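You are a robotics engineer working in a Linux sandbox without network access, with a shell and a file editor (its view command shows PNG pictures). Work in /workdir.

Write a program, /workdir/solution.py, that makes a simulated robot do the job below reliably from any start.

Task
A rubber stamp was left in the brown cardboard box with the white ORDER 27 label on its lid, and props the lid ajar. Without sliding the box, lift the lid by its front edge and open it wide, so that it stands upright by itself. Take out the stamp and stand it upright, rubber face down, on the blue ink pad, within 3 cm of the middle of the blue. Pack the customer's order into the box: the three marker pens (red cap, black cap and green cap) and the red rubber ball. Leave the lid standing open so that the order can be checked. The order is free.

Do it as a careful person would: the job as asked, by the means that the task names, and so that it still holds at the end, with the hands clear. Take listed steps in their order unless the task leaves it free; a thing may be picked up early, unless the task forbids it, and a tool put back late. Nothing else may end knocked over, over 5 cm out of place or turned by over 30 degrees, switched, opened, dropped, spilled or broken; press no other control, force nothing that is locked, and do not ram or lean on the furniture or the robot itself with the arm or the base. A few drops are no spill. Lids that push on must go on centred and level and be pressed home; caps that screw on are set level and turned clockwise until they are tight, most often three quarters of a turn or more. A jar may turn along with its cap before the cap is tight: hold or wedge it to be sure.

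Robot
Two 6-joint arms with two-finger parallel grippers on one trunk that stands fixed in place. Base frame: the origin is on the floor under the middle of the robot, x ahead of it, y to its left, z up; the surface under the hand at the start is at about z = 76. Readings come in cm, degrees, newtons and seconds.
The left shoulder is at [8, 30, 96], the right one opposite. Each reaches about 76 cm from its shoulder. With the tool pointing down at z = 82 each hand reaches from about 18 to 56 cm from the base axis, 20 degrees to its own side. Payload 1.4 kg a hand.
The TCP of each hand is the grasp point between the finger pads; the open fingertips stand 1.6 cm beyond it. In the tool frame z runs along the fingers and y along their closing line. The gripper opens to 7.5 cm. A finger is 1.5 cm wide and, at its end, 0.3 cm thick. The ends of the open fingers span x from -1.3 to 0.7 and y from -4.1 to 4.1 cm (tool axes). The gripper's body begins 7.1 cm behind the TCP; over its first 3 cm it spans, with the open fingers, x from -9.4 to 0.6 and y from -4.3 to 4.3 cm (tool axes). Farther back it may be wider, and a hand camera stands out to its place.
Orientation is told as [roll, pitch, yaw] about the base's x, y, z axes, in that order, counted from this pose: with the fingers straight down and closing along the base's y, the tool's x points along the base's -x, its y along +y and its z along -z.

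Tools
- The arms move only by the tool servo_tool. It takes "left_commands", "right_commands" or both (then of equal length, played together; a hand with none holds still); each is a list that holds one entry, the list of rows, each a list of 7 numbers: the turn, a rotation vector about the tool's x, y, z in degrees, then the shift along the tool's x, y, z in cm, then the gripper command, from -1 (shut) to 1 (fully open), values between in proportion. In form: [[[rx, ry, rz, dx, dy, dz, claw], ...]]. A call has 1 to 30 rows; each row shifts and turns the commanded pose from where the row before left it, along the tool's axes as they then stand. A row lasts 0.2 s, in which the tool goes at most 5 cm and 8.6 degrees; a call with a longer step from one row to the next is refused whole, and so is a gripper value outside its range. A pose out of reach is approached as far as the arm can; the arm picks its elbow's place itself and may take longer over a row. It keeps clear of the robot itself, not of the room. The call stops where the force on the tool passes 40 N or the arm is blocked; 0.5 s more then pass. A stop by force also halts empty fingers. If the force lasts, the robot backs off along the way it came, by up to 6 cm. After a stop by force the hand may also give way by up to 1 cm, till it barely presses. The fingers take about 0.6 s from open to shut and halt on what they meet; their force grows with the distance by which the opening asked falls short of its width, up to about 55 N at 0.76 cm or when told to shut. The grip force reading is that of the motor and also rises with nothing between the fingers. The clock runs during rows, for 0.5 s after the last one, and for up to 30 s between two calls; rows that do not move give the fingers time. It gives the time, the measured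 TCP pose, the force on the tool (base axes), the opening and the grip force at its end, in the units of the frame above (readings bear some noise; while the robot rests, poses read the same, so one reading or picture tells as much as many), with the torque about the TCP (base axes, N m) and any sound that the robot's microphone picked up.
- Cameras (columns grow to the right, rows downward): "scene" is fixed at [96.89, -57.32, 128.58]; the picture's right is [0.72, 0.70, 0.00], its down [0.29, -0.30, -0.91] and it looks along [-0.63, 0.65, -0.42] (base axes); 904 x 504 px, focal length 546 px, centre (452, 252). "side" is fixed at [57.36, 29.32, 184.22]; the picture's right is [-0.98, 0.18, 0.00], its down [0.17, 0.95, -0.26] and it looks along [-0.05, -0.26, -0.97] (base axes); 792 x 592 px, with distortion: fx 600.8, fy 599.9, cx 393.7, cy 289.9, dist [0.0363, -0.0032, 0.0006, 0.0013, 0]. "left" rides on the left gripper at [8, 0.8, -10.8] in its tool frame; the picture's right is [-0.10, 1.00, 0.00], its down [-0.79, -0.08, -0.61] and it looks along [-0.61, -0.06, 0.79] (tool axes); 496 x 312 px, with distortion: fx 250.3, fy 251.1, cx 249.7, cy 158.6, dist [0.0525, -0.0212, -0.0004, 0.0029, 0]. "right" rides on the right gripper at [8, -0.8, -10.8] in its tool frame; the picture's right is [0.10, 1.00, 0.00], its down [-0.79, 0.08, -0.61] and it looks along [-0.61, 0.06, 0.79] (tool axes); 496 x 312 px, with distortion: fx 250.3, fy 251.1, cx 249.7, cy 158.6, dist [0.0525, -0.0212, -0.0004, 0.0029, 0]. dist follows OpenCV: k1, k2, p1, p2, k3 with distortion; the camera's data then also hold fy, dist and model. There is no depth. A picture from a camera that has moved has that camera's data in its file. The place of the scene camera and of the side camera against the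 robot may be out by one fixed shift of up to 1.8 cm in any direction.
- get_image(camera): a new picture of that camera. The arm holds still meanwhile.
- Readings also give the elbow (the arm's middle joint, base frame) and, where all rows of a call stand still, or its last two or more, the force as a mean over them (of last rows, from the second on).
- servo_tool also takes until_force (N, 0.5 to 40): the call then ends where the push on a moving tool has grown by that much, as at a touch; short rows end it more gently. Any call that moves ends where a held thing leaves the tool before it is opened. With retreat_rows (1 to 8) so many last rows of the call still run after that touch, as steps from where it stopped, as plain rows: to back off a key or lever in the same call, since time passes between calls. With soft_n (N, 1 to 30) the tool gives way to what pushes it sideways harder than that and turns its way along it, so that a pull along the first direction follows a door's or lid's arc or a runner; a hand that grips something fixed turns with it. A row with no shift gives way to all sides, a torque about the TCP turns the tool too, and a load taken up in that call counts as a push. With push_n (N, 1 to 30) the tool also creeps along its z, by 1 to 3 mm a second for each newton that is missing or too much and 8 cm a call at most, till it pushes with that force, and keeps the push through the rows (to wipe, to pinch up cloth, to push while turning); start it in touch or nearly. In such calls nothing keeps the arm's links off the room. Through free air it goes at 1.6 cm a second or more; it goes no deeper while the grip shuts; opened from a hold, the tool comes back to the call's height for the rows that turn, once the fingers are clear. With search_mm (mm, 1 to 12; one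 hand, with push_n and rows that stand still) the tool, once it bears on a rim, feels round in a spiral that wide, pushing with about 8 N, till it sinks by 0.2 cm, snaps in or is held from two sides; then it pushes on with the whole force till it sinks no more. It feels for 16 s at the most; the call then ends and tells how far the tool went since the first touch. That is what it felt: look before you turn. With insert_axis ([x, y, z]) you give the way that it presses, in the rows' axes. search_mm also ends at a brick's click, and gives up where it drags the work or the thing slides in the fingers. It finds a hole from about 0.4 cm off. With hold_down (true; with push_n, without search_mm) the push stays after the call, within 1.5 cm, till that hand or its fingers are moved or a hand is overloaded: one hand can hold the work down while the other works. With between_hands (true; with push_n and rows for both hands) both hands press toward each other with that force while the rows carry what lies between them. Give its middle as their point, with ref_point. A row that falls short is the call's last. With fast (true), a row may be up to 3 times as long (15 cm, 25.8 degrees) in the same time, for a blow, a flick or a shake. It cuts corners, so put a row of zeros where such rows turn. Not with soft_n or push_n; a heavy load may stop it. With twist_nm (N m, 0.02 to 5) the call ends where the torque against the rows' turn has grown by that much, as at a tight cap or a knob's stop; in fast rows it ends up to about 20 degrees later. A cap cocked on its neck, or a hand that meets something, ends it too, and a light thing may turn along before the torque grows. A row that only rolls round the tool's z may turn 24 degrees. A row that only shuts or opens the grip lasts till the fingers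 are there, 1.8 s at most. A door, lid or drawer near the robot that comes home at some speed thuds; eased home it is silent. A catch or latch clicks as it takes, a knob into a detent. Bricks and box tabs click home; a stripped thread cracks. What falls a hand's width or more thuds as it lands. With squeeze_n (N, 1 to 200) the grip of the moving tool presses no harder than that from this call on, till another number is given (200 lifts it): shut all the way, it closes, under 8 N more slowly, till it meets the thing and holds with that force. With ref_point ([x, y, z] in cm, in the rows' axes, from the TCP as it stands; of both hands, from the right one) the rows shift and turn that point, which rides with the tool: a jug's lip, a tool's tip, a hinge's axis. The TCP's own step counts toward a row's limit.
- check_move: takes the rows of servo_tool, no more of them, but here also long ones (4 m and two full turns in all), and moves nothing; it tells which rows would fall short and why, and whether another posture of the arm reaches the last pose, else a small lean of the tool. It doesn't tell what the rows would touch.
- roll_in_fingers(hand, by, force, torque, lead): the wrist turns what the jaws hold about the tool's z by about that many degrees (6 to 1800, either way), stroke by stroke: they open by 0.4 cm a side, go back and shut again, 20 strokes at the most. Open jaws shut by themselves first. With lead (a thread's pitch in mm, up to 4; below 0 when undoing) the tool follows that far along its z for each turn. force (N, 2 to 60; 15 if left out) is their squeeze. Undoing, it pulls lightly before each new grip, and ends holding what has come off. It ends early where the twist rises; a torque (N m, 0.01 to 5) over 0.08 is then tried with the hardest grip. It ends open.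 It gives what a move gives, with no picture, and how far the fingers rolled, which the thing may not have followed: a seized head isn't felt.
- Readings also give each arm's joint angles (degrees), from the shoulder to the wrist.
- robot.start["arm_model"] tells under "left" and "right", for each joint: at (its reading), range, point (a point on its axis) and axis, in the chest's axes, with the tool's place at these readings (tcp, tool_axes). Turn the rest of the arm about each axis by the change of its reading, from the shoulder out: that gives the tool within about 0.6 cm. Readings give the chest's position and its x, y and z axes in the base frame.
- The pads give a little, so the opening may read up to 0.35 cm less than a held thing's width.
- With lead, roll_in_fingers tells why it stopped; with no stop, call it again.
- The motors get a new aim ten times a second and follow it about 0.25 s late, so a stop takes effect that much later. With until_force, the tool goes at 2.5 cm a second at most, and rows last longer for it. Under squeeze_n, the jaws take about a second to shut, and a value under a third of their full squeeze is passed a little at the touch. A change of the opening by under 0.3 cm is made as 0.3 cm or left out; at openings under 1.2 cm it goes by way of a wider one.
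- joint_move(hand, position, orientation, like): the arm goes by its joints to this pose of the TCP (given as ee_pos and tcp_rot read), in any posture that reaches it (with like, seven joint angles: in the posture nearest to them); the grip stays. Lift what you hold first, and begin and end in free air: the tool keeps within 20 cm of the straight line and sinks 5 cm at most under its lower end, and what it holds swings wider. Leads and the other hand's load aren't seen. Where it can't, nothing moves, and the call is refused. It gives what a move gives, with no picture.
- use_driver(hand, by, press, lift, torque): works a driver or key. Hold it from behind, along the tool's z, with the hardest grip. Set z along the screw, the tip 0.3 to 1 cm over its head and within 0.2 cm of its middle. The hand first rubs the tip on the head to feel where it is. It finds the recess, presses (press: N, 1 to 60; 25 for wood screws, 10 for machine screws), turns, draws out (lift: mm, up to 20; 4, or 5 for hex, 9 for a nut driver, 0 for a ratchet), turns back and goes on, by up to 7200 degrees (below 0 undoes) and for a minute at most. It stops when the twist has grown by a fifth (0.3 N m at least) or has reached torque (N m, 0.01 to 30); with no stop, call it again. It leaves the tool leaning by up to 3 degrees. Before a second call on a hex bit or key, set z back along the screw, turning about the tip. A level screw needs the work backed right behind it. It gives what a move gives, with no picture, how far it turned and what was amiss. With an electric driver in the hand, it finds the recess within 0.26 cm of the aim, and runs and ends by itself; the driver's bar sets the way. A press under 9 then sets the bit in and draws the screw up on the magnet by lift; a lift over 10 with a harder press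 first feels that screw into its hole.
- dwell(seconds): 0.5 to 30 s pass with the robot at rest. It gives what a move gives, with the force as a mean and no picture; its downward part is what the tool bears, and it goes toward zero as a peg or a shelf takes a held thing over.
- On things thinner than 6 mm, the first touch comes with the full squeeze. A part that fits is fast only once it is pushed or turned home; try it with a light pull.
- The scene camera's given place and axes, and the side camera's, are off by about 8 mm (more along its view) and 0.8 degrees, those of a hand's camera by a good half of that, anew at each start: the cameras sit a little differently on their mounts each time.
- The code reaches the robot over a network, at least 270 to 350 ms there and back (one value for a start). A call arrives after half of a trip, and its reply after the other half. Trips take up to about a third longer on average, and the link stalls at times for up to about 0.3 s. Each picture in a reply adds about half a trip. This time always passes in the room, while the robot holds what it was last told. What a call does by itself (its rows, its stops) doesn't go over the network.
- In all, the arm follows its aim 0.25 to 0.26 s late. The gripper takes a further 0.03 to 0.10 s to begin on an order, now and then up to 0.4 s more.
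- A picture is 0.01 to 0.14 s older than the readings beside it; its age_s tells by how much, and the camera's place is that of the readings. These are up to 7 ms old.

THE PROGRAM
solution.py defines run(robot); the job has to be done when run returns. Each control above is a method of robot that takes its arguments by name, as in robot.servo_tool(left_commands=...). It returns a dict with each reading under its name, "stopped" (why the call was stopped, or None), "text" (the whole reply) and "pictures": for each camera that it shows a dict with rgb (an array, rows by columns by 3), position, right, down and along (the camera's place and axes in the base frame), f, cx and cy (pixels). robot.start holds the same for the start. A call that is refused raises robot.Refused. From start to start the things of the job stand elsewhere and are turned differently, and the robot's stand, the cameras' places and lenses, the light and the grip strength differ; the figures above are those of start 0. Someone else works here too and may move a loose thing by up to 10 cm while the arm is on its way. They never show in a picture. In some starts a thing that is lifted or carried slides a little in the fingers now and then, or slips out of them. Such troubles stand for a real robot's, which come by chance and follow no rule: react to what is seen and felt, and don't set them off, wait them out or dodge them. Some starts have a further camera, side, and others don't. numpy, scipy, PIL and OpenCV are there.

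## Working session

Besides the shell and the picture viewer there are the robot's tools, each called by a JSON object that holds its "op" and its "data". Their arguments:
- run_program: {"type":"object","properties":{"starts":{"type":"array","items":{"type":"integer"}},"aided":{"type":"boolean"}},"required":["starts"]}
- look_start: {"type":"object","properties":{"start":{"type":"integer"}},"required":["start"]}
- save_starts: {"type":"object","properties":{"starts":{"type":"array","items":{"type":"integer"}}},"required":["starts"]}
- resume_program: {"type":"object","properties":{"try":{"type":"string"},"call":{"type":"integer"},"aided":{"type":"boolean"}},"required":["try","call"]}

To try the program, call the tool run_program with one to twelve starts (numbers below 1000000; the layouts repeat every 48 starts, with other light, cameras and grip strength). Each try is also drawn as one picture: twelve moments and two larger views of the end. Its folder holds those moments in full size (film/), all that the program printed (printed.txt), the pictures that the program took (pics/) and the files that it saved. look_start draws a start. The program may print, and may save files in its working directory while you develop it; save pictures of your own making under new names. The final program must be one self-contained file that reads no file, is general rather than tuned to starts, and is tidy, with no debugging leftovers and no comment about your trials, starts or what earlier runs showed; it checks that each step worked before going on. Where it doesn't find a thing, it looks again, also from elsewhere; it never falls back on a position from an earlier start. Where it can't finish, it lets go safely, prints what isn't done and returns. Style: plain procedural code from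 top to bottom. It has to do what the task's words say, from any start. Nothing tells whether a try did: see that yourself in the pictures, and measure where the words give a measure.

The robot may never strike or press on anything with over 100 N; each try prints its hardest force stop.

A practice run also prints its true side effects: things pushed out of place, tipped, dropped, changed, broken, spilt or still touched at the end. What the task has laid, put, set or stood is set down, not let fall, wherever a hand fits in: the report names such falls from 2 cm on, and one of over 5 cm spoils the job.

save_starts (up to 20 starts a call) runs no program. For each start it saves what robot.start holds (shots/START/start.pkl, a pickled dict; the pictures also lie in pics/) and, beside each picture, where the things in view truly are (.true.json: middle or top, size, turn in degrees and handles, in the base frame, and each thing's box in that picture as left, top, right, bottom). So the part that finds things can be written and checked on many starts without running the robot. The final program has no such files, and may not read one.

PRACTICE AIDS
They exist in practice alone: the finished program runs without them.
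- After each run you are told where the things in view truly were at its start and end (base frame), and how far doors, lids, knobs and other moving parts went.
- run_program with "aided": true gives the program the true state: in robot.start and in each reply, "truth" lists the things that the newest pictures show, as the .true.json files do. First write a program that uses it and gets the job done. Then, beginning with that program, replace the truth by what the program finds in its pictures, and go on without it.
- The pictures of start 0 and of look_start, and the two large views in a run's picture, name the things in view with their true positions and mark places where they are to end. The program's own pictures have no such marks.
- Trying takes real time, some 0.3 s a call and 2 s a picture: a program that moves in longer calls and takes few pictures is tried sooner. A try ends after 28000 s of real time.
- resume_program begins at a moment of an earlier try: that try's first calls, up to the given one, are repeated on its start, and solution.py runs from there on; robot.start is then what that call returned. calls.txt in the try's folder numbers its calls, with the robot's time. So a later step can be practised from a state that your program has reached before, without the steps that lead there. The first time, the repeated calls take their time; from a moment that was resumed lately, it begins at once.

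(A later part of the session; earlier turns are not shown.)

```bash
cd /workdir; cat src/f_things.py src/g_lid.py
```

```text
# ---------------------------------------------------------------- finding things in pictures
# A shape is a list of outline samples (where the colour changes), spots of known colour, and balls that fill it.

PENS = ('red pen', 'black pen', 'green pen')
ORDER = PENS + ('ball',)
KNOB_HEIGHT, PAD_HEIGHT, TRAY_FLOOR = 6.2, 1.45, 0.2

# Least and greatest log(red/green), log(blue/green), log(red/blue), log(green); then how it stands out from the ground.
COLOURS = {'white': ((-0.1, -0.12, -0.13, 4.5), (0.1, 0.1, 0.16, 9), (0, 0, 4)),
           'red': ((0.33, -0.25, 0.3, 0), (9, 0.2, 9, 9), (3, -3, 0)),
           'green': ((-9, -9, -0.4, 0), (-0.14, -0.12, 0.3, 9), (-3, 6, -3)),
           'black': ((-0.09, -0.11, -0.13, 0), (0.12, 0.12, 0.16, 4.85), (0, 0, 0)),
           'ball': ((0, -9, 0.5, 0), (9, 0.25, 9, 9), (3, 0, -3)),
           'blue': ((-9, 0.2, -9, 0), (-0.1, 9, -0.42, 9), (-3.5, 0, 3.5)),
           'wood': ((0.2, -0.75, 0.48, 0), (0.55, -0.26, 1.2, 9), (5, 0, -5)),
           'card': ((0.02, -0.45, 0.15, 0), (0.35, -0.1, 0.7, 9), (0, 0, 0))}


def round_edge(colour, axis, stations, turns=(0, 180), bulge=0.0):
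    """Outline samples of a round part at (distance along the axis, radius); turn 90 is the axis' end."""
    return [np.r_[np.multiply(axis, t), axis, r, np.radians(turn), bulge, np.zeros(6), COLOURS[colour][2]]
            for t, r in stations for turn in turns]


def straight_edge(colour, a, b, spacing, faces=(0, 0, 0, 0, 0, 0)):
    """Samples of an edge; with the normals of its two faces, it counts only where it bounds the view of the part."""
    P, D, _ = wire([(a, b, UP)], spacing)
    return [np.r_[p, d, 0, 0, 0, faces, COLOURS[colour][2]] for p, d in zip(P, D)]


def brick_edges(colour, middle, half, spacing):
    rows, axes = [], np.eye(3)
    for i, j, k in ((0, 1, 2), (1, 2, 0), (2, 0, 1)):
        for a, b in itertools.product((-1, 1), repeat=2):
            centre = middle + (a * axes[j] + b * axes[k]) * half
            if half[i] > 0.5:
                rows += straight_edge(colour, centre - axes[i] * half, centre + axes[i] * half, spacing, np.r_[a * axes[j], b * axes[k]])
    return rows


def make_shape(outline, spots, balls=(), rests=(), yaws=(0,)):
    return {'outline': np.array(outline), 'spots': [(colour, np.array(P, float)) for colour, P in spots],
            'balls': np.array(balls, float), 'rests': rests, 'yaws': np.array(yaws, float)}


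def pen_shape(colour):
    """x runs along the pen towards its cap."""
    x = [1, 0, 0]
    outline = (round_edge('white', x, [(t, 0.87) for t in np.linspace(-5.4, 1.5, 7)])
               + round_edge('white', x, [(-5.9, 0)], (270, 270), 0.87) + round_edge('white', x, [(2.0, 0)], (90, 90), 0.9)
               + round_edge(colour, x, [(t, 0.93) for t in (2.7, 3.7, 4.7, 5.7)]) + round_edge(colour, x, [(5.85, 0.9)], (60, 120)))
    spots = [('white', [(t, 0, 0.4) for t in (0, -1.2, -3.5, -4.6, 1)]), (colour, [(t, 0, 0.3) for t in (3, 3.8, 4.6, 5.4, 6)])]
    return make_shape(outline, spots, [(t, 0, 0, 0.92) for t in np.linspace(-5.85, 5.85, 11)],
                      [(np.eye(3), 0.9)], range(0, 360, 10))


def stamp_shape():
    """The origin is the middle of the knob, z runs from the rubber to the knob and x along the block."""
    outline = (round_edge('wood', UP, [(0.05, 1.52)], range(-22, 203, 22)) + round_edge('wood', UP, [(-1.4, 1.2), (-2.3, 0.85)])
               + brick_edges('wood', np.array([0, 0, -5.2]), np.array([3.1, 1.6, 0.75]), 1.1))
    spots = [('wood', [(0, 0, 0), (0.6, 0, 0), (-0.6, 0, 0), (0, 0.6, 0), (0, -0.6, 0), (0, 0, -1.5)]),
             ('wood', [(x, y, -4.6) for x in (-2.2, -1.2, 1.2, 2.2) for y in (-0.7, 0.7)])]
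    balls = [(0, 0, 0, 1.55), (0, 0, -1.5, 1.2), (0, 0, -3, 0.8)] + [(x, y, -5.3, 0.9) for x in (-2.3, -0.8, 0.8, 2.3) for y in (-0.8, 0.8)]
    return make_shape(outline, spots, balls, [(np.eye(3), KNOB_HEIGHT), (rot([90, 0, 0]), 1.52), (rot([0, 109, 0]), 1.52)], range(0, 360, 15))


def tray_shape():
    x, y, z = TRAY_FRONT, TRAY_HALF, TRAY_WALL
    edges = [([x, -10, 0], [x, 10, 0])]
    for k in (-1, 1):
        edges += [([x, k * 2.4, z], [x, k * 10.2, z]), ([-19.5, k * y, z - 0.15], [-2.7, k * y, z - 0.15]),
                  ([-22.5, k * y, 0], [-1.5, k * y, 0]), ([x, k * y, 0.3], [x, k * y, z - 0.5]), ([-2.2, k * y, 5.1], [-0.4, k * y, 1])]
    return make_shape([row for a, b in edges for row in straight_edge('card', a, b, 1.5)],
                      [('card', [(u, v, 2) for u in (-21, -15, -9, -3) for v in (-8.5, 0, 8.5)])])


def lid_shape():
    edges = [([LID_FRONT, -11, LID_TOP], [LID_FRONT, 11, LID_TOP]), (LID_EDGE - [0, 9.3, 0], LID_EDGE + [0, 9.3, 0])]
    for k in (-1, 1):
        corner = LID_CORNER * [1, k, 1]
        edges += [([LID_FRONT, k * LID_HALF, LID_TOP], [-8, k * LID_HALF, LID_TOP]), ([-21.7, k * LID_SKIRT, 0.41], [-8, k * LID_SKIRT, 0.41]),
                  (LID_EDGE + [0, k * 9.6, 0], corner), ([-21.7, k * LID_SKIRT, 0.41], corner), (corner, [LID_FRONT, k * LID_HALF, LID_TOP])]
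    return make_shape([row for a, b in edges for row in straight_edge('card', a, b, 1.3)],
                      [('card', [(-23, y, z) for y in (-9, -6, 0, 6, 9) for z in (1.5, 5.5)])])


SHAPES = {name: pen_shape(name.split()[0]) for name in PENS}
SHAPES['stamp'], SHAPES['tray'], SHAPES['lid'] = stamp_shape(), tray_shape(), lid_shape()
SHAPES['ball'] = make_shape(round_edge('ball', [0.6, 0.64, 0.48], [(0, 2.25)], range(0, 360, 15)),
                            [('ball', np.vstack([np.zeros(3), 1.3 * np.eye(3), -1.3 * np.eye(3)]))], [(0, 0, 0, 2.25)], [(np.eye(3), 2.25)])
SHAPES['pad'] = make_shape(brick_edges('blue', np.zeros(3), np.array([4.8, 2.9, 0.02]), 1.0),
                           [('blue', [(x, y, 0) for x in (0, -3.5, 3.5) for y in (0, -1.8, 1.8)])], (), [(np.eye(3), PAD_HEIGHT)], range(0, 180, 10))


def screened(blocks, origin, P):
    """Which points lie behind a block, seen from the origin."""
    behind = np.zeros(P.shape[:-1], bool)
    P = P - 0.7 * unit(P - origin)
    for T, half, rounding in blocks:
        a, half = apply(T, origin), half + rounding
        d = apply(T, P) - a + 1e-9
        near, far = (-half * np.sign(d) - a) / d, (half * np.sign(d) - a) / d
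        behind |= np.maximum(near.max(-1), 0) < np.minimum(far.min(-1), 1)
    return behind


def colours_at(cam, P):
    """Log colours at points (poses by samples), and which of them the picture shows."""
    if 'log' not in cam:
        cam['log'] = np.log(cam['rgb'] + 12)
    uv = project(cam, P).astype(np.float32)
    found = [cv2.remap(cam['log'], part[..., 0], part[..., 1], cv2.INTER_LINEAR) for part in np.array_split(uv, len(uv) // 30000 + 1)]
    return np.concatenate(found), in_view(cam, uv, 1)


def has_colour(L, colour):
    low, high, _ = COLOURS[colour]
    features = L @ np.array([[1, -1, 0], [0, -1, 1], [1, 0, -1], [0, 1, 0]]).T
    return np.clip(0.5 + np.minimum(features - low, high - features).min(-1) / 0.06, 0, 1)


def judge(cam, shape, T, step, screens):
    """For poses T: the score, the share of the outline in view, how well that is marked, and the worst colour match."""
    rows, origin = shape['outline'], cam['T'][:3, 3]
    centre, axis, radius, turn, bulge, one, two, weights = np.split(rows, [3, 6, 7, 8, 9, 12, 15], axis=1)
    sight = centre - apply(inv(T), origin[None])
    step = np.maximum(step, 1.3 * np.linalg.norm(sight, axis=-1, keepdims=True) / cam['K'][0, 0])
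    sight = unit(sight)
    side = unit(np.cross(axis, sight))
    out = np.cos(turn) * side + np.sin(turn) * np.cross(sight, side)
    out *= np.where((out * (one + two)).sum(-1, keepdims=True) < 0, -1, 1)
    counts = (sight * one).sum(-1) * (sight * two).sum(-1) <= 0
    edge = centre + radius * out + bulge * np.cross(axis, side)
    (inner, shown), (outer, beside) = (colours_at(cam, apply(T, edge + k * step * out)) for k in (-1, 1))
    shown &= beside & counts & ~screened(screens, origin, apply(T, edge))
    change = inner - outer
    plain = np.abs(change).mean(-1) * 4 + np.abs(change[..., 0] - change[..., 2]) * 4
    marked = np.clip(np.where(weights.any(-1), (change * weights).sum(-1), plain), -0.3, 1)
    score = (np.where(shown, marked, 0.35) * counts).sum(1) / counts.sum(1)
    worst = np.ones(len(T))
    for colour, P in shape['spots']:
        L, seen = colours_at(cam, apply(T, P))
        seen &= ~screened(screens, origin, apply(T, P))
        match = np.where(seen, has_colour(L, colour), 0.45).mean(1)
        score += 0.7 * match / len(shape['spots'])
        worst = np.minimum(worst, match)
    return score, shown.sum(1) / counts.sum(1), (marked * shown).sum(1) / np.maximum(shown.sum(1), 1), worst


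def sharpen(cam, shape, poses, spread, screens, step=0.45):
    """Close in on the best of poses(x), starting round x = 0; returns the pose and its verdict."""
    pick, x, spread = np.random.default_rng(2), np.zeros(len(spread)), np.array(spread, float)
    for _ in range(6):
        tries = x + spread * pick.normal(size=(160, len(x)))
        best = tries[np.argsort(-judge(cam, shape, poses(tries), step, screens)[0])[:14]]
        x, spread, step = best.mean(0), 0.3 * spread + 0.7 * best.std(0), max(0.2, 0.8 * step)
    T = poses(x[None])
    return T[0], [v[0] for v in judge(cam, shape, T, 0.35, screens)]


def slid(T):
    """Poses near T, shifted in x and y and turned about the vertical."""
    return lambda x: pose(rot(x[:, 2:] * UP) @ T[:3, :3], T[:3, 3] + x * [1, 1, 0])


def in_tray(P, margin=0.0):
    Q = apply(inv(S['box']), P)
    return (Q[..., 0] > TRAY_FRONT + margin) & (Q[..., 0] < -margin) & (np.abs(Q[..., 1]) < TRAY_HALF - margin)


def support(P):
    """Height of what a thing stands on at these places."""
    z = TABLE + TRAY_FLOOR * in_tray(P)
    if 'pad' in S['things']:
        z = z + PAD_HEIGHT * (np.abs(apply(inv(S['things']['pad']), P)[..., :2]) < [5.5, 3.6]).all(-1)
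    return z


def screens_for(cam, name=None):
    """What may stand between this camera and the thing that is looked for."""
    screens = box_blocks() + [b for hand in SIDE if hand != cam['hand'] for b in arm_blocks(hand)]
    for hand in SIDE:
        if S[hand]['holds'] not in (None, name):
            screens += thing_blocks(S[hand]['holds'], where(hand) @ inv(S[hand]['grip']))
    return screens


def convincing(verdict, share):
    return verdict[1] > share and verdict[2] > 0.84 and verdict[3] > 0.55


def find(cam, name, centre, reach, share=0.55):
    """The pose of a thing that rests within reach of the centre, or None if the picture does not show it."""
    shape, screens = SHAPES[name], screens_for(cam, name)
    steps = np.arange(-reach, reach + 0.1, 0.5)
    grid = np.stack(np.broadcast_arrays(centre[0] + steps[:, None], centre[1] + steps, 0.0), -1).reshape(-1, 3)
    allowed = (grid[:, 0] > 15) | (np.abs(grid[:, 1]) > 42)
    for spot in [] if cam['hand'] else S['empty'].get(name, []):
        allowed &= np.linalg.norm(grid[:, :2] - spot[:2], axis=1) > 4
    grid = grid[allowed]
    ground, found = (TABLE if name == 'pad' else support(grid)), []
    for R, height in shape['rests'] if len(grid) else ():
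        grid[:, 2] = ground + height
        L, shown = colours_at(cam, grid[:, None])
        P = grid[((has_colour(L, shape['spots'][0][0]) > 0.5) & shown)[:, 0]]
        T = pose(rot(shape['yaws'][:, None] * UP) @ R, P[:, None]).reshape(-1, 4, 4)
        for colour, spots in shape['spots'][::-1]:
            if len(T):
                L, shown = colours_at(cam, apply(T, spots[::2]))
                T = T[np.where(shown, has_colour(L, colour), 0.5).mean(1) > 0.45]
        if not len(T):
            continue
        T = T[np.random.default_rng(3).permutation(len(T))[:30000]]
        score = np.concatenate([judge(cam, shape, part, 0.5, screens)[0] for part in np.array_split(T, len(T) // 3000 + 1)])
        for _ in range(2):
            best = T[score.argmax()]
            if score.max() > 0.75:
                found.append(sharpen(cam, shape, slid(best), (0.4, 0.4, 6), screens))
            score[np.linalg.norm(T[:, :3, 3] - best[:3, 3], axis=1) < 2] = 0
    found.sort(key=lambda f: -f[1][0])
    dbg('find', name, cam['name'], *[(T[:3, 3].round(1), round(yaw_of(T)), np.array(v)) for T, v in found[:1]])
    return next((T for T, verdict in found if convincing(verdict, share)), None)
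# ---------------------------------------------------------------- what is in the way

def tray_blocks():
    B, up = S['box'], TRAY_WALL / 2
    return [block(B, [TRAY_FRONT, 0, up], [0.15, TRAY_HALF, up])] + [
        block(B, [TRAY_FRONT / 2, k * TRAY_HALF, up], [-TRAY_FRONT / 2, 0.15, up]) for k in (-1, 1)]


def box_blocks():
    return tray_blocks() + [block(S['box'] @ hinge(S['lid']), [-12.2, 0, 3.2], [12.2, LID_SKIRT - 0.3, 3.0])]


def thing_blocks(name, T):
    if name == 'stamp':
        return [block(T, [0, 0, 0], [0, 0, 0], 1.55), block(T, [0, 0, -2.5], [0, 0, 1.5], 1.0), block(T, [0, 0, -5.3], [3.1, 1.6, 0.9])]
    if name == 'pad':
        return [block(T, [0, 0, -0.6], [5.5, 3.6, 0.75])]
    return [block(T, [0, 0, 0], [0, 0, 0], 2.25) if name == 'ball' else block(T, [0, 0, 0], [5.9, 0, 0], 0.95)]


def scene_blocks(*without):
    """The box, the loose things, and walls round the part of the bench that is known to be free."""
    B = S['box']
    if B is None:
        return []
    y = np.r_[apply(inv(B), S['free'] + [T[:3, 3] for T in S['things'].values()])[:, 1], -21, 21]
    blocks = [block(B, [0, y.min() - 34, 30], [33, 20, 30]), block(B, [0, y.max() + 38, 30], [22, 20, 30]), block(B, [30, 0, 6], [20, 60, 6])]
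    return blocks + box_blocks() + [b for name, T in S['things'].items() if name not in without for b in thing_blocks(name, T)]


def load_of(hand):
    """What the hand holds, as balls in the tool frame."""
    if S[hand]['holds'] is None:
        return None
    balls = SHAPES[S[hand]['holds']]['balls']
    return np.c_[apply(inv(S[hand]['grip']), balls[:, :3]), balls[:, 3]]


# ---------------------------------------------------------------- opening the lid
# The open gripper lies on its side. Its lower finger lifts the front edge, then presses the inside of the lid
# back to the stop, from where the fold springs back to about upright.

LIFTED, LID_INSIDE = 68.0, np.array([-20.3, 0.0, 6.4])


def finger_pose(B, heading, tilt, roll, point, depth):
    """Tool pose with the inner face of the lower finger at a point of the box frame, depth cm from its tip."""
    R = B[:3, :3] @ tool_axes(heading, tilt, roll)
    return pose(R, apply(B, point) - R @ [0.0, -np.sign(R[2, 1]) * OPEN / 2, 1.6 - depth])


def hook_pose(B, hook, angle, depth, drop=0.0):
    along, *axes = hook
    return finger_pose(B, *axes, apply(hinge(angle), LID_EDGE + [0, along, 0]) - drop * UP, depth)


def push_pose(B, hook, angle):
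    along, *axes = hook
    return finger_pose(B, *axes, apply(hinge(angle), LID_INSIDE + [0, along, 0]), 0.0)


def hook_depth(angle):
    return np.interp(angle, [14, 25, 68], [0.65, 1.4, 2.2])


def lift_path(B, hook, first, last, step):
    angles = np.linspace(first, last, int(np.ceil((last - first) / step)) + 1)
    return np.array([hook_pose(B, hook, a, hook_depth(a)) for a in angles])


def plan_hook(angle):
    """The hand, the way of hooking and the way of pushing that open the lid widest with room to spare."""
    B, plans, loose = S['box'], [], [b for name, T in S['things'].items() for b in thing_blocks(name, T)]
    for hand, along, roll in itertools.product(SIDE, (-7.5, -4, 0, 4, 7.5), (-90, 90)):
        hooks, pushes = [], []
        for heading, tilt in itertools.product((-20, -10, 0, 10, 20), (68, 72, 76)):
            hook = along, heading, tilt, roll
            path = np.concatenate([[hook_pose(B, hook, angle, -5, -0.5)], lift_path(B, hook, min(angle, LIFTED), LIFTED, 15)])
            room, clear = slack(hand, path).min(), clearance(hand, path[:2], OPEN, loose).min()
            if room > 2 and clear > 0.3:
                hooks.append((min(room, 10) / 4 + 2 * min(clear, 1.5) - abs(heading) / 8 - abs(tilt - 76) / 5, hook))
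        for heading, tilt in itertools.product((-20, -10, 0, 10, 20), (76, 82, 88, 94)) if hooks else ():
            push, angles = (along, heading, tilt, roll), np.arange(84, LID_WIDE + 0.1)
            reached = angles[slack(hand, np.array([push_pose(B, push, a) for a in angles])) > -3]
            if len(reached):
                pushes.append((reached.max() - abs(heading) / 30 - abs(tilt - 80) / 30, push, reached.max()))
        if pushes:
            plans.append((max(hooks)[0] + max(pushes)[0] - abs(along) / 6, hand, max(hooks)[1]) + max(pushes)[1:])
    if not plans:
        raise Trouble('the front edge of the lid is out of reach')
    return max(plans)[1:]


def lid_angle(cams, low=0, high=100):
    """The lid's angle that the pictures support best."""
    angles = np.arange(low, high, 0.5)
    T, evidence = np.array([S['box'] @ hinge(a) for a in angles]), 0
    for cam in cams:
        screens = tray_blocks() + [b for hand in SIDE if hand != cam['hand'] for b in arm_blocks(hand)]
        _, share, marked, colour = judge(cam, SHAPES['lid'], T, 0.4, screens)
        evidence = evidence + share * (marked - 0.5) + 0.3 * colour
    return angles[np.convolve(evidence, [1, 2, 1], 'same').argmax()]


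def box_from_close(hand, angle):
    """The box as this hand's camera finds it from where the hand is now."""
    cam = look(hand)
    fit = fit_box(cam, S['box'], box_wire(angle, 0.4), 0.7, 1.2)
    dbg('close', fit and (fit['count'], round(fit['share'], 2), untwist(inv(cam['T']) @ fit['T'])))
    if fit is None or fit['share'] < 0.62 or fit['count'] < 50:
        raise Trouble('the box is not where it was')
    return cam['T'] @ inv(fit['T']) @ S['box']


def hook_and_lift(hand, hook, angle):
    """Get the lower finger under the front edge and raise it; returns the box frame as seen from close."""
    B = S['box']
    travel(hand, hook_pose(B, hook, angle, -5, -0.5))
    for depth in (-1.4, hook_depth(angle)):
        if angle < 20:
            B = box_from_close(hand, angle)
        goal = hook_pose(B, hook, angle, depth, 0.6 if angle < 20 else 1.2)
        rebase(hand)
        must(glide(hand, goal, 0.5))
        settle(hand, goal, 0.18, 3)
    if angle < 14:
        must(follow(hand, lift_path(B, hook, angle - 1.5, 20, 1.0)))
        risen = lid_angle([look(hand)], 3, 26)
        dbg('risen', risen)
        if risen < 15:
            glide(hand, hook_pose(B, hook, 20, -5))
            raise Trouble('the finger has missed the edge of the lid')
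        angle = 22
    must(follow(hand, lift_path(B, hook, angle - 2, LIFTED, 2.0)))
    return B


def swing_lid():
    hand, hook, push, widest = plan_hook(S['lid'])
    dbg('hook', hand, hook, push, widest)
    set_fingers(hand, OPEN)
    if S['lid'] < LIFTED:
        B = hook_and_lift(hand, hook, S['lid'])
    else:
        B = S['box']
        travel(hand, shifted(push_pose(B, push, S['lid']), -11 * B[:3, 0]))
    begin = max(S['lid'], LIFTED)
    must(glide(hand, push_pose(B, push, begin), 0.8))
    must(follow(hand, [push_pose(B, push, a) for a in np.linspace(begin, widest, int(widest - begin) // 2 + 2)]))
    dbg('tip', apply(inv(B @ hinge(widest)) @ where(hand), [0, 3.75 * np.sign(push[3]), 1.6]))
    look('scene')  # dbg
    S['robot'].dwell(seconds=2)
    must(glide(hand, push_pose(B, push, 82), 0.6))
    must(glide(hand, shifted(aimed(hand), -12 * B[:3, 0])))
    S['lid'] = 85.0
    return hand


def check_lid(hand):
    """Measure the lid's angle with the fixed cameras and a hand camera."""
    B = S['box']
    points = np.vstack([apply(B @ hinge(a), SHAPES['lid']['outline'][::4, :3]) for a in (S['lid'], 45)])
    view(hand, apply(B, [-7, 0, 16]), points, (34, 48))
    S['lid'] = lid_angle([look(name) for name in list(S['fixed']) + [hand]])
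    dbg('lid', S['lid'])


def open_lid():
    for _ in range(4):
        try:
            check_lid(swing_lid())
        except Trouble as trouble:
            print('Opening the lid again:', trouble)
            dbg('TROUBLE', trouble)
            for hand in SIDE:
                back_off(hand)
            relocate_box()
        if S['lid'] > 81:
            return
    if S['lid'] < 72:
        raise Trouble('the lid does not stay open')
```

```bash
cd /workdir; cat src/h_plan.py src/z_run.py dev/hooks.py dev/build.sh dev/replay.py dev/view.py dev/t_plan.py dev/lib.py
```

```text
# ---------------------------------------------------------------- planning where to grasp and where to set down

# The point of the tool frame that goes to the thing's middle, the openings to choose from, and the widths of a good grip.
GRIPS = {'ball': ((-0.1, 0, 0.5), (7.0, 6.0), (3.6, 4.9)), 'stamp': ((-0.1, 0, 0.3), (6.0,), (1.0, 3.4))}
GRIPS.update({name: ((-0.1, 0, 1.05), (4.4, 3.2), (1.2, 2.3)) for name in PENS})
LET_GO = 1.6


def above_ground(T, opening, ground, gap=0.25):
    """Raise tool poses just as far as the fingertips need."""
    tips = [(x, y, z) for x, z in ((0.7, 1.65), (-0.6, 1.65), (-3.4, -1.7)) for y in (-opening / 2 - 0.3, opening / 2 + 0.3)]
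    rise = np.maximum(ground + gap - apply(T, tips)[..., 2].min(-1), 0)
    return shifted(T, rise[..., None] * UP), rise


def lift_height(P):
    return np.where(in_tray(P), TRAY_WALL + 2.0, 4.5)


def backed(T, distance):
    return shifted(T, -distance * T[..., :3, 2])


def posture_cost(hand, T, ends):
    """Cost of tool poses by their lean and by how near they and the ends of their ways are to the joint limits."""
    room = np.min([slack(hand, stop) for stop in [T] + ends], 0)
    lean = np.degrees(np.arccos(np.clip(-T[:, 2, 2], -1, 1))) / 30 + np.abs(T[:, 2, 1]) * 8
    return np.where(room > 2, np.maximum(14 - room, 0) / 5 + lean + np.abs(joints(hand, T)[:, 5]) / 150, np.inf)


def crowding_cost(gap, least=0.35, wanted=1.8):
    return np.where(gap > least, 3 * np.maximum(wanted - gap, 0) ** 1.5, np.inf)


def arm_gap(hand, T, ends, opening, blocks):
    stops = [T] + [shifted(T, (end - T)[:, :3, 3] * part) for end in ends for part in (0.3, 0.65, 1)]
    return np.min([clearance(hand, stop, opening, blocks, landing=True) for stop in stops], 0)


def grasp_options(hand, name, T, count=5000):
    """Tool poses that grasp a thing at T, their openings and their costs."""
    pick, (point, openings, _) = np.random.default_rng(4), GRIPS[name]
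    heading, middle = pick.uniform(0, 360, count), np.tile(T[:3, 3], (count, 1))
    shift = pick.choice([0, 0, -1.5, 1.5, -3], count) * (name in PENS)
    if name in PENS or (name == 'stamp' and T[2, 2] < 0.7):
        axis = T[:3, 0] if name in PENS else T[:3, 2]
        heading = np.degrees(np.arctan2(axis[1], axis[0])) + 180 * pick.integers(2, size=count)
        middle += shift[:, None] * axis
    lean = pick.normal(0, 9, (count, 1)).clip(-22, 22) * rot(heading[:, None] * UP)[:, :, 0]
    R = rot(lean) @ tool_axes(heading, pick.uniform(-42, 68, count), 0)
    options, blocks = [], scene_blocks(name) + robot_blocks(hand)
    for rank, opening in enumerate(openings):
        G, rise = above_ground(pose(R, middle - R @ point), opening, support(T[:3, 3]))
        ends = [backed(G, 7), shifted(G, lift_height(T[:3, 3]) * UP)]
        cost = posture_cost(hand, G, ends) + np.where(rise < 0.55, 3 * rise, np.inf) + np.abs(shift) / 2 + rank
        ok = np.flatnonzero(np.isfinite(cost))[:500]
        if len(ok):
            cost = cost[ok] + crowding_cost(arm_gap(hand, G[ok], [end[ok] for end in ends], opening, blocks))
            options += [option for option in zip(G[ok], itertools.repeat(opening), cost) if np.isfinite(option[2])]
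    return options


def relay_spots(name, pick, count):
    """Places on the open bench between the things that are known to stand on it, and their costs."""
    corners = apply(S['box'], [[x, y, 0] for x in (TRAY_FRONT, 0) for y in (-TRAY_HALF, TRAY_HALF)])
    hull = cv2.convexHull(np.vstack([corners] + S['bench'])[:, :2].astype(np.float32))
    P = np.c_[pick.uniform(25, 60, count), pick.uniform(-16, 16, count), np.zeros(count)]
    inside = np.array([cv2.pointPolygonTest(hull, tuple(p[:2]), True) for p in P])
    far = np.max([np.linalg.norm((P - arm_root(hand))[:, :2], axis=1) for hand in SIDE], 0)
    return P, np.where((inside > 0) & ~in_tray(P, -3), np.maximum(far - 44, 0) / 4 + np.maximum(4 - inside, 0), np.inf)


def targets_for(name, goal, T, count=2500):
    """Poses in which a thing may be set down in the tray, on the pad or on the bench, and their costs."""
    pick, B = np.random.default_rng(5), S['box']
    yaw, cost = pick.uniform(0, 360, count), np.zeros(count)
    if goal == 'tray':
        Q = np.c_[pick.uniform(TRAY_FRONT + 2, -4, count), pick.uniform(-8.5, 8.5, count), np.zeros(count)]
        P, cost = apply(B, Q), -np.abs(Q[:, 1]) / 4
        if name in PENS:
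            yaw = yaw_of(B) + 180 * pick.integers(2, size=count) + pick.normal(0, 25, count) * pick.integers(2, size=count)
            cost += 3 * np.abs(np.sin(np.radians(yaw - yaw_of(B))))
    elif goal == 'pad':
        turn = pick.normal(0, 30, count)
        P, cost = np.tile(S['things']['pad'][:3, 3], (count, 1)), (np.abs(turn) / 25) ** 2
        yaw = yaw_of(S['things']['pad']) + turn + 180 * pick.integers(2, size=count)
    else:
        P, cost = relay_spots(name, pick, count)
    R = rot(yaw[:, None] * UP)
    if name in PENS:
        R = R @ rot(pick.normal(0, 14, (count, 1)) * [1, 0, 0] + [np.degrees(np.arctan2(T[2, 1], T[2, 2])), 0, 0])
    elif name == 'ball':
        R = R @ rot(pick.normal(0, 22, (count, 3))) @ T[:3, :3]
    P[:, 2] = support(P) + SHAPES[name]['rests'][0][1]
    targets, balls = pose(R, P), SHAPES[name]['balls']
    gap = gap_to(scene_blocks(name, goal), apply(targets, balls[:, :3]), balls[:, 3])
    cost = cost + {'tray': crowding_cost(gap, 0.7), 'pad': 0, 'bench': crowding_cost(gap, 1.5, 4) / 3}[goal]
    return targets[np.isfinite(cost)], cost[np.isfinite(cost)]


def placings(hand, name, goal, T, grips, costs, opening):
    """Ways to set down a thing that is now at T with one of the grips, cheapest first: cost, grip, tool pose, target."""
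    targets, target_costs = targets_for(name, goal, T)
    if not len(targets) or not len(grips):
        return []
    pairs = np.random.default_rng(6).permutation(len(grips) * len(targets))[:40000]
    i, j = pairs % len(grips), pairs // len(grips)
    tool, rise = above_ground(targets[j] @ grips[i], opening, support(targets[j, :3, 3]), 0.2)
    over = shifted(tool, lift_height(tool[:, :3, 3])[:, None] * UP)
    cost = costs[i] + target_costs[j] + posture_cost(hand, tool, [over]) + np.where(rise < 1.0, 2 * rise, np.inf)
    ranked = np.argsort(cost)[:np.isfinite(cost).sum()]
    ok = np.r_[ranked[:600], ranked[600::len(ranked) // 1000 + 1]]
    if not len(ok):
        return []
    cost = cost[ok] + crowding_cost(arm_gap(hand, tool[ok], [over[ok]], opening, scene_blocks(name) + robot_blocks(hand)), 0.5)
    return [(cost[k], i[ok[k]], tool[ok[k]], targets[j[ok[k]]]) for k in np.argsort(cost)[:40] if np.isfinite(cost[k])]


def carries(hand, name, goal, T):
    """Ways for one hand to bring a thing from T to the goal, cheapest first."""
    options = grasp_options(hand, name, T)
    if not options:
        return []
    grasps, openings, costs = (np.array(part) for part in zip(*options))
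    found = placings(hand, name, goal, T, inv(T) @ grasps, costs, sum(GRIPS[name][2]) / 2 + LET_GO + 0.2)
    return [{'cost': cost, 'hand': hand, 'goal': goal, 'grasp': grasps[i], 'opening': openings[i], 'target': target}
            for cost, i, _, target in found]


def plan_move(name):
    """The cheapest way to bring a thing to its goal, if need be by setting it down for the other hand first."""
    T, goal = S['things'][name], 'pad' if name == 'stamp' else 'tray'
    plans = [plan for hand in SIDE for plan in carries(hand, name, goal, T)[:1]]
    if min([plan['cost'] for plan in plans], default=np.inf) > 9:
        for hand in SIDE:
            for first in carries(hand, name, 'bench', T)[:40:8]:
                for second in [c for h in SIDE for c in carries(h, name, goal, first['target'])[:1]]:
                    plans.append(dict(first, cost=first['cost'] + second['cost'] + (7 if name == 'ball' else 3)))
    if not plans:
        raise Trouble('no way to bring the %s to the %s' % (name, goal))
    return min(plans, key=lambda plan: plan['cost'])
def take_over(robot):
    start = robot.start
    S.clear()
    S.update(robot=robot, reply=start, box=None, lid=LID_AJAR, views=[], things={}, empty={}, bench=[],
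             free=[np.array(start[hand + '_ee_pos'], float) for hand in SIDE],
             fixed={name: np.zeros(6) for name in start['pictures'] if name not in SIDE})
    for hand in SIDE:
        cam = camera(start['pictures'][hand])
        S[hand] = {'offset': np.zeros(6), 'base': np.zeros(3), 'opening': OPEN, 'holds': None, 'lens': cam, 'pictures': [cam['rgb']]}
        S[hand]['seat'] = inv(read_tool(start, hand)) @ cam['T']
        rebase(hand, 0.0)
        fit_mount(hand)


def run(robot):
    take_over(robot)
    find_box()
    dbg('box', S['box'][:3, 3], yaw_of(S['box']))
    for hand in SIDE:
        travel(hand, home(hand))
    for hand in ('left', 'right'):
        calibrate(hand)
        travel(hand, home(hand))
    dbg('box', S['box'][:3, 3], yaw_of(S['box']))
    open_lid()


# ---- development only
import pickle as _pk, traceback as _tb, time as _tm
_LOG = []; _OUT = []; _CAMS = []
np.set_printoptions(suppress=True, precision=2, linewidth=200)
def dbg(*a):
    _OUT.append('[%d %.0fs] ' % (len(_LOG), S['reply']['time']) + ' '.join(str(round(x, 2) if isinstance(x, float) else x) for x in a).replace('np.float64', '').replace('np.int64', ''))
class _Rec:
    def __init__(s, r): s.r = r; s.start = r.start; s.Refused = r.Refused
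    def __getattr__(s, n):
        def call(**k):
            out = getattr(s.r, n)(**k)
            _LOG.append((n, k, dict(out)))
            if out.get('stopped'): dbg('STOPPED', out['stopped'])
            for l in out['text'].split('\n'):
                if 'sound' in l.lower() or 'heard' in l.lower(): dbg('SOUND', l)
            return out
        return call
def _state():
    o = {k: v for k, v in S.items() if k not in ('robot', 'views', 'reply')}
    for h in SIDE: o[h] = {k: v for k, v in S[h].items() if k not in ('pictures', 'lens')}
    return _pk.dumps(o)
_look = look
def look(name):
    cam = _look(name); _CAMS.append((len(_LOG), _state())); return cam
_run = run
def run(robot):
    t = _tm.process_time()
    try: _run(_Rec(robot))
    except Exception:
        _OUT.append(_tb.format_exc()); print(_tb.format_exc()[-600:])
    _OUT.append('cpu %.0f' % (_tm.process_time() - t))
    open('out.txt', 'w').write('\n'.join(_OUT) + '\n')
    _pk.dump((dict(robot.start), _LOG), open('log.pkl', 'wb'))
    _pk.dump(dict(_CAMS), open('states.pkl', 'wb'))
cd /workdir; cat src/*.py dev/hooks.py > solution.py; python3 -m py_compile solution.py && rm -rf __pycache__
"""Replay a logged run through the current code: servo calls are skipped, pictures come in order."""
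exec(open('/workdir/dev/lib.py').read())
def load(run):
    import glob
    return pickle.load(open(glob.glob(f'/workdir/runs/{run}*')[0]+'/log.pkl','rb'))
def cams_of(st,L):
    """(call number, name, picture, reply before)"""
    rep=st; out=[]
    for i,(n,k,o) in enumerate(L):
        if n=='get_image': out.append((i+1,k['camera'],o['pictures'][k['camera']],rep,o.get('truth')))
        elif 'left_ee_pos' in o: rep=o
    return out
def draw(cam,P,T=None,col=(0,255,0),im=None,s=1):
    if im is None: im=cv2.resize(cam['rgb'][:,:,::-1].clip(0,255).astype(np.uint8),None,fx=s,fy=s,interpolation=cv2.INTER_CUBIC)
    for u in project(cam,P,T): cv2.circle(im,(int(round((u[0]+.5)*s-.5)),int(round((u[1]+.5)*s-.5))),1,col,-1)
    return im
def sheet(ims,cols,name='m',w=None):
    if w: ims=[cv2.resize(i,(w,int(w*i.shape[0]/i.shape[1])),interpolation=cv2.INTER_AREA) for i in ims]
    h=max(i.shape[0] for i in ims); w=max(i.shape[1] for i in ims); o=[]
    for i in ims:
        c=np.zeros((h,w,3),np.uint8); c[:i.shape[0],:i.shape[1]]=i; o.append(c)
    while len(o)%cols: o.append(o[0]*0)
    cv2.imwrite(f'/workdir/dev/{name}.png',np.vstack([np.hstack(o[i:i+cols]) for i in range(0,len(o),cols)]))
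def label(im,t): cv2.putText(im,str(t),(3,14),0,.5,(0,255,255),1); return im
class Run:
    def __init__(s,run):
        import glob
        s.dir=glob.glob(f'/workdir/runs/{run}*')[0]; s.st,s.L=pickle.load(open(s.dir+'/log.pkl','rb')); s.states=pickle.load(open(s.dir+'/states.pkl','rb'))
        s.pics={c[0]:c for c in cams_of(s.st,s.L)}; s.start=int(s.dir.split('start')[-1]); s.lens={h:camera(s.st['pictures'][h]) for h in SIDE}
    def cam(s,n):
        S.clear(); S.update(pickle.loads(s.states[n])); _,name,pic,rep,s.truth=s.pics[n]; S['reply']=rep
        for h in SIDE: S[h]['lens']=s.lens[h]
        return seen_through(name,pic)
def rerun(run):
    """Rebuild states.pkl of an older run by feeding it its logged replies."""
    import glob,os
    d=glob.glob(f'/workdir/runs/{run}*')[0]; st,L=load(run); g={}
    exec(open(d+'/solution.py').read().split('# ---- development only')[0]+open('/workdir/dev/hooks.py').read(),g)
    class R:
        start=st; Refused=Exception; i=0
        def __getattr__(s,n):
            def f(**k): s.i+=1; return L[s.i-1][2]
            return f
    os.chdir(d); g['run'](R())
import sys,pickle,cv2,numpy as np,glob
# view.py run cols width cam[:crop] from to
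run=glob.glob(f'/workdir/runs/{sys.argv[1]}*')[0]; cols=int(sys.argv[2]); w=int(sys.argv[3]); cams=sys.argv[4].split(','); a,b=int(sys.argv[5]),int(sys.argv[6])
crop=[int(x) for x in sys.argv[7].split(',')] if len(sys.argv)>7 else None
st,L=pickle.load(open(run+'/log.pkl','rb')); ims=[]
for i,(n,k,o) in enumerate(L):
    if n=='get_image' and k['camera'] in cams and a<=i+1<=b:
        im=o['pictures'][k['camera']]['rgb'][:,:,::-1]
        if crop and k['camera'] in('scene','side'): im=im[crop[1]:crop[3],crop[0]:crop[2]]
        h=int(w*.63); s=min(w/im.shape[1],h/im.shape[0]); im=cv2.resize(im,None,fx=s,fy=s,interpolation=cv2.INTER_AREA if s<1 else cv2.INTER_CUBIC)
        c=np.zeros((h,w,3),np.uint8); c[:min(h,im.shape[0]),:min(w,im.shape[1])]=im[:h,:w]; cv2.putText(c,f'{i+1} {k["camera"]}',(3,13),0,.45,(0,255,255),1); ims.append(c)
while len(ims)%cols: ims.append(ims[0]*0)
cv2.imwrite('/workdir/dev/m.png',np.vstack([np.hstack(ims[i:i+cols]) for i in range(0,len(ims),cols)]))
exec(open('/workdir/dev/replay.py').read())
import sys
def setup(s):
    st=start(s); take_over(Fake(st)); B=S['box']=box_truth(truth(s)); tr=S['things']
    for t in truth(s):
        if t['name']=='marker pen':
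            y=apply(inv(B),t['centre'])[1]; tr[('green' if y<0 else 'red' if y<23 else 'black')+' pen']=level(*t['centre'][:2],t['yaw'],76.9)
        if t['name']=='rubber ball': tr['ball']=level(*t['centre'][:2],0,78.25)
        if t['name']=='ink pad' and 'top' in t: tr['pad']=level(*t['top'][:2],t['yaw'],77.45)
    S['bench']=[T[:3,3] for T in tr.values()]
    S['reply']=dict(st)
    for h in SIDE: S['reply'][h+'_ee_pos']=home(h)[:3,3]; S['reply'][h+'_tcp_rot']=[0,-10,0]
    return B
def tilt(T): return round(np.degrees(np.arccos(-T[2,2])))
if __name__=='__main__':
  for s in [int(a) for a in sys.argv[1:]]:
    B=setup(s); t0=time.time(); o=f'{s} {B[:2,3].round()} '
    o+=str(plan_hook(7.7)[1:]).replace('np.float64','')+'\n   '
    S['lid']=86; S['things']['stamp']=B@level(-12.6,0,-90,6.3)
    for name in ('stamp','ball')+PENS:
        for k in range(3):
            try: p=plan_move(name)
            except Trouble as e: o+=f'FAIL {name}; '; S['things'].pop(name); break
            S['things'][name]=p['target']; Q=inv(B)@p['target']
            o+=f"{name[:3]} {p['hand'][0]} {p['goal'][:1]} c{p['cost']:.1f} t{tilt(p['grasp'])} ({Q[0,3]:.0f},{Q[1,3]:.0f},{yaw_of(Q):.0f}); "
            if p['goal']!='bench': break
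    print(o,'%.0fs'%(time.time()-t0),flush=True)
import glob,pickle,json,time
for f in sorted(glob.glob('/workdir/src/*.py')): exec(compile(open(f).read(),f,'exec'))
def truth(s, cam=None):
    out={}
    for c in ([cam] if cam else ['side','scene','left','right']):
        try: j=json.load(open(f'/workdir/shots/{s}/pics/000_{c}.true.json'))
        except FileNotFoundError: continue
        for t in j['things']: out[(t['name'],tuple(t.get('centre',t.get('top'))))]=t
    return list(out.values())
def box_truth(th):
    t=[t for t in th if t['name']=='box lid' and t['now']>3][0]
    return pose(rot([0,0,np.degrees(np.arctan2(-t['axis'][0],t['axis'][1]))]),t['pivot'])
def start(s): return pickle.load(open(f'/workdir/shots/{s}/start.pkl','rb'))
np.set_printoptions(suppress=True,precision=2,linewidth=160)
def dbg(*a): print(*a)
for _h in SIDE: S[_h]={'base':np.zeros(3),'offset':np.zeros(6)}
class Fake:
    """kinematic stand-in"""
    class Refused(Exception): pass
    def __init__(s,d): s.start=d
```

View /workdir/start0/pics/000_scene.png

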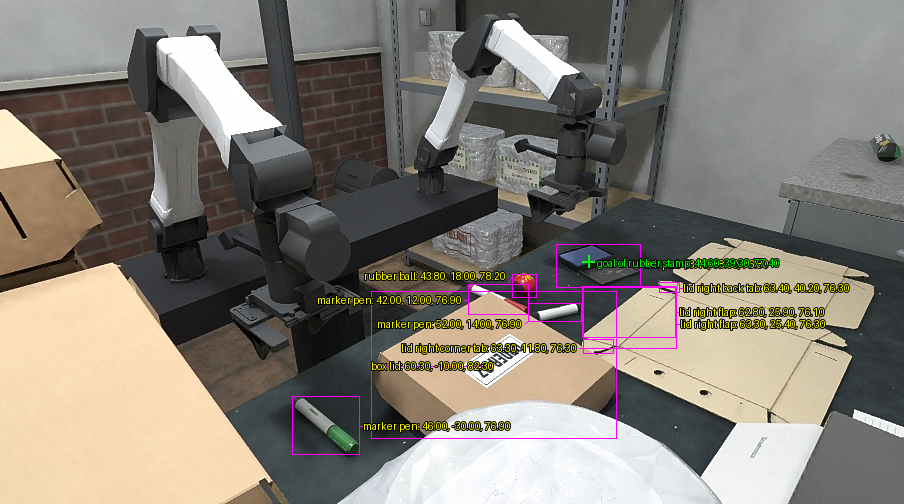

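View /workdir/start0/pics/000_side.png

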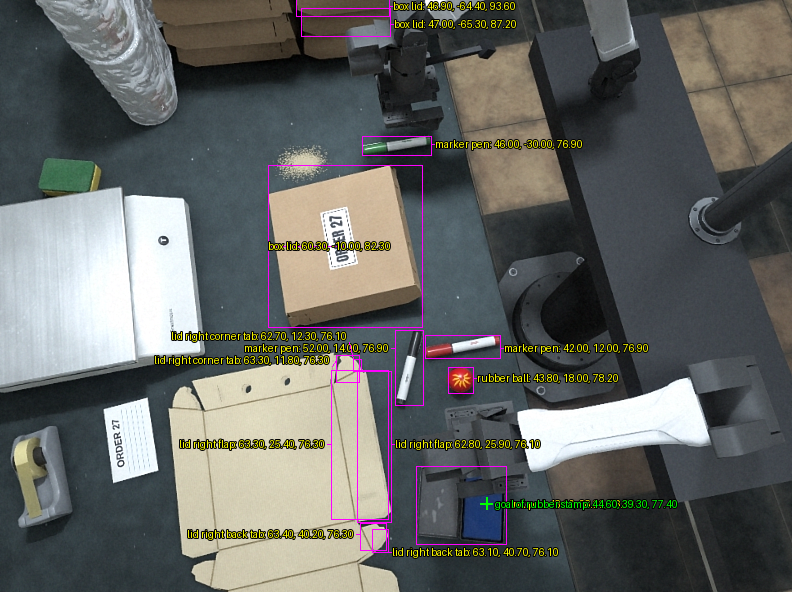

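```bash
cd /workdir; cat dev/t10.py; cat dev/t9.py; ls runs; cat runs/009*/out.txt | cut -c1-220 | tail -20
```

```text
exec(open('/workdir/dev/replay.py').read())
R=Run('009')
for n in (40,42,45,48,51,54,57,60,63,66,69,72,73,75,76,78,84,88,93,96,104):
    c=R.cam(n); B=S['box']; a=[t['now'] for t in R.truth if t['name']=='box lid' and t['now']>3][0]
    T=where('right'); L=inv(B@hinge(a)); tip=apply(L@T,[0,3.75,1.65]); e=apply(inv(T)@B@hinge(a),LID_EDGE)
    A=np.arange(0,100.,.5); v=judge(c,SHAPES['lid'],B@hinge(A[:,None]*np.ones(1)) if 0 else np.array([B@hinge(x) for x in A]),.35,[]); k=v[0].argmax()
    S['lid']=a; T2,v2=sharpen(c,SHAPES['tray'],slid(B),(.5,.5,2),screens_for(c))
    print(n,c['name'],a,'tip in lid',tip,'edge in tool',e,'lag',(T-aimed('right'))[:3,3],'| lid',A[k],np.array([x[k] for x in v]),'| tray',untwist(inv(B)@T2)[2:5],np.array(v2))
exec(open('/workdir/dev/replay.py').read())
import sys
FT=pickle.load(open('dev/fixedT.pkl','rb')); res={}
for s in range(int(sys.argv[1]),48,int(sys.argv[2])):
    st=start(s); take_over(Fake(st)); B=S['box']=box_truth(truth(s)); tr={}
    for t in truth(s):
        if t['name']=='marker pen':
            y=apply(inv(B),t['centre'])[1]; tr[('green' if y<0 else 'red' if y<23 else 'black')+' pen']=level(*t['centre'][:2],t['yaw'],76.9)
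        if t['name']=='rubber ball': tr['ball']=level(*t['centre'][:2],0,78.25)
        if t['name']=='ink pad' and 'top' in t: tr['pad']=level(*t['top'][:2],t['yaw'],77.45)
    for n in ('scene','side'):
        c=seen_through(n,st['pictures'][n]); c['T']=FT[s,n]
        for k in list(tr)+['stamp']:
            t0=time.time(); T=find(c,k,(50,0),65); dt=time.time()-t0
            if k=='stamp':
                if T is not None: print(s,n,'false stamp',T[:3,3],np.array(S['verdict']))
                res.setdefault((k,n),[]).append([0,0,0,0,0,0,dt]); continue
            if T is None: print(s,n,k,'miss', np.array([v[0] for v in judge(c,SHAPES[k],tr[k][None],.35,screens_for(c))])); continue
            e=np.linalg.norm((T-tr[k])[:2,3]); a=(yaw_of(T)-yaw_of(tr[k])+180)%360-180; a=0 if k=='ball' else (a+90)%180-90 if k=='pad' else a
            if e>1.5 or abs(a)>8: print(s,n,k,'WRONG',T[:2,3],tr[k][:2,3],round(a),np.array(S['verdict']))
            else: res.setdefault((k,n),[]).append([e,abs(a),*S['verdict'],dt])
for k,v in sorted(res.items()): print(k,len(v),np.mean(v,0),np.min(v,0)[2:6])
004_start0
005_start0
005_start2
005_start3
006_start3
007_start3
008_start3
009_start2
[27 62s] right [0.03 0.25 0.2  0.82 1.62 0.3 ] [ 0.09 -0.01 -0.04] [-0.32  0.24  0.51  0.23 -0.2  -0.64] [ 66.33 -10.51  76.11] -0.21
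[28 68s] box [ 66.33 -10.51  76.11] -0.21
[28 68s] right (0, 0, 76, 90)
[30 74s] close ((144), (0.87), array([-0.36, -0.08, -0.68, -0.12, -0.08,  0.35]))
[34 81s] miss [0.13 0.29 0.18] 0.09
[35 81s] close ((136), (0.83), array([-0.23, -0.  , -0.71, -0.16, -0.05,  0.38]))
[35 81s] edge [ 41.82 -10.66  79.6 ] tool [-0.07  3.22  2.9 ]
[39 87s] miss [0.02 0.2  0.04] 0.14
[40 87s] close ((130), (0.84), array([-0.56, -0.13, -0.57, -0.12, -0.17,  0.32]))
[40 87s] edge [ 41.85 -10.59  79.61] tool [0.07 3.17 0.8 ]
[41 92s] 18 None
[44 97s] 50 None
[47 101s] 70 None
[50 104s] 78 None
[53 106s] 82 None
[56 109s] 86 None
[59 111s] 90 None
[62 114s] 94 None
[65 116s] 98 None
cpu 15
```

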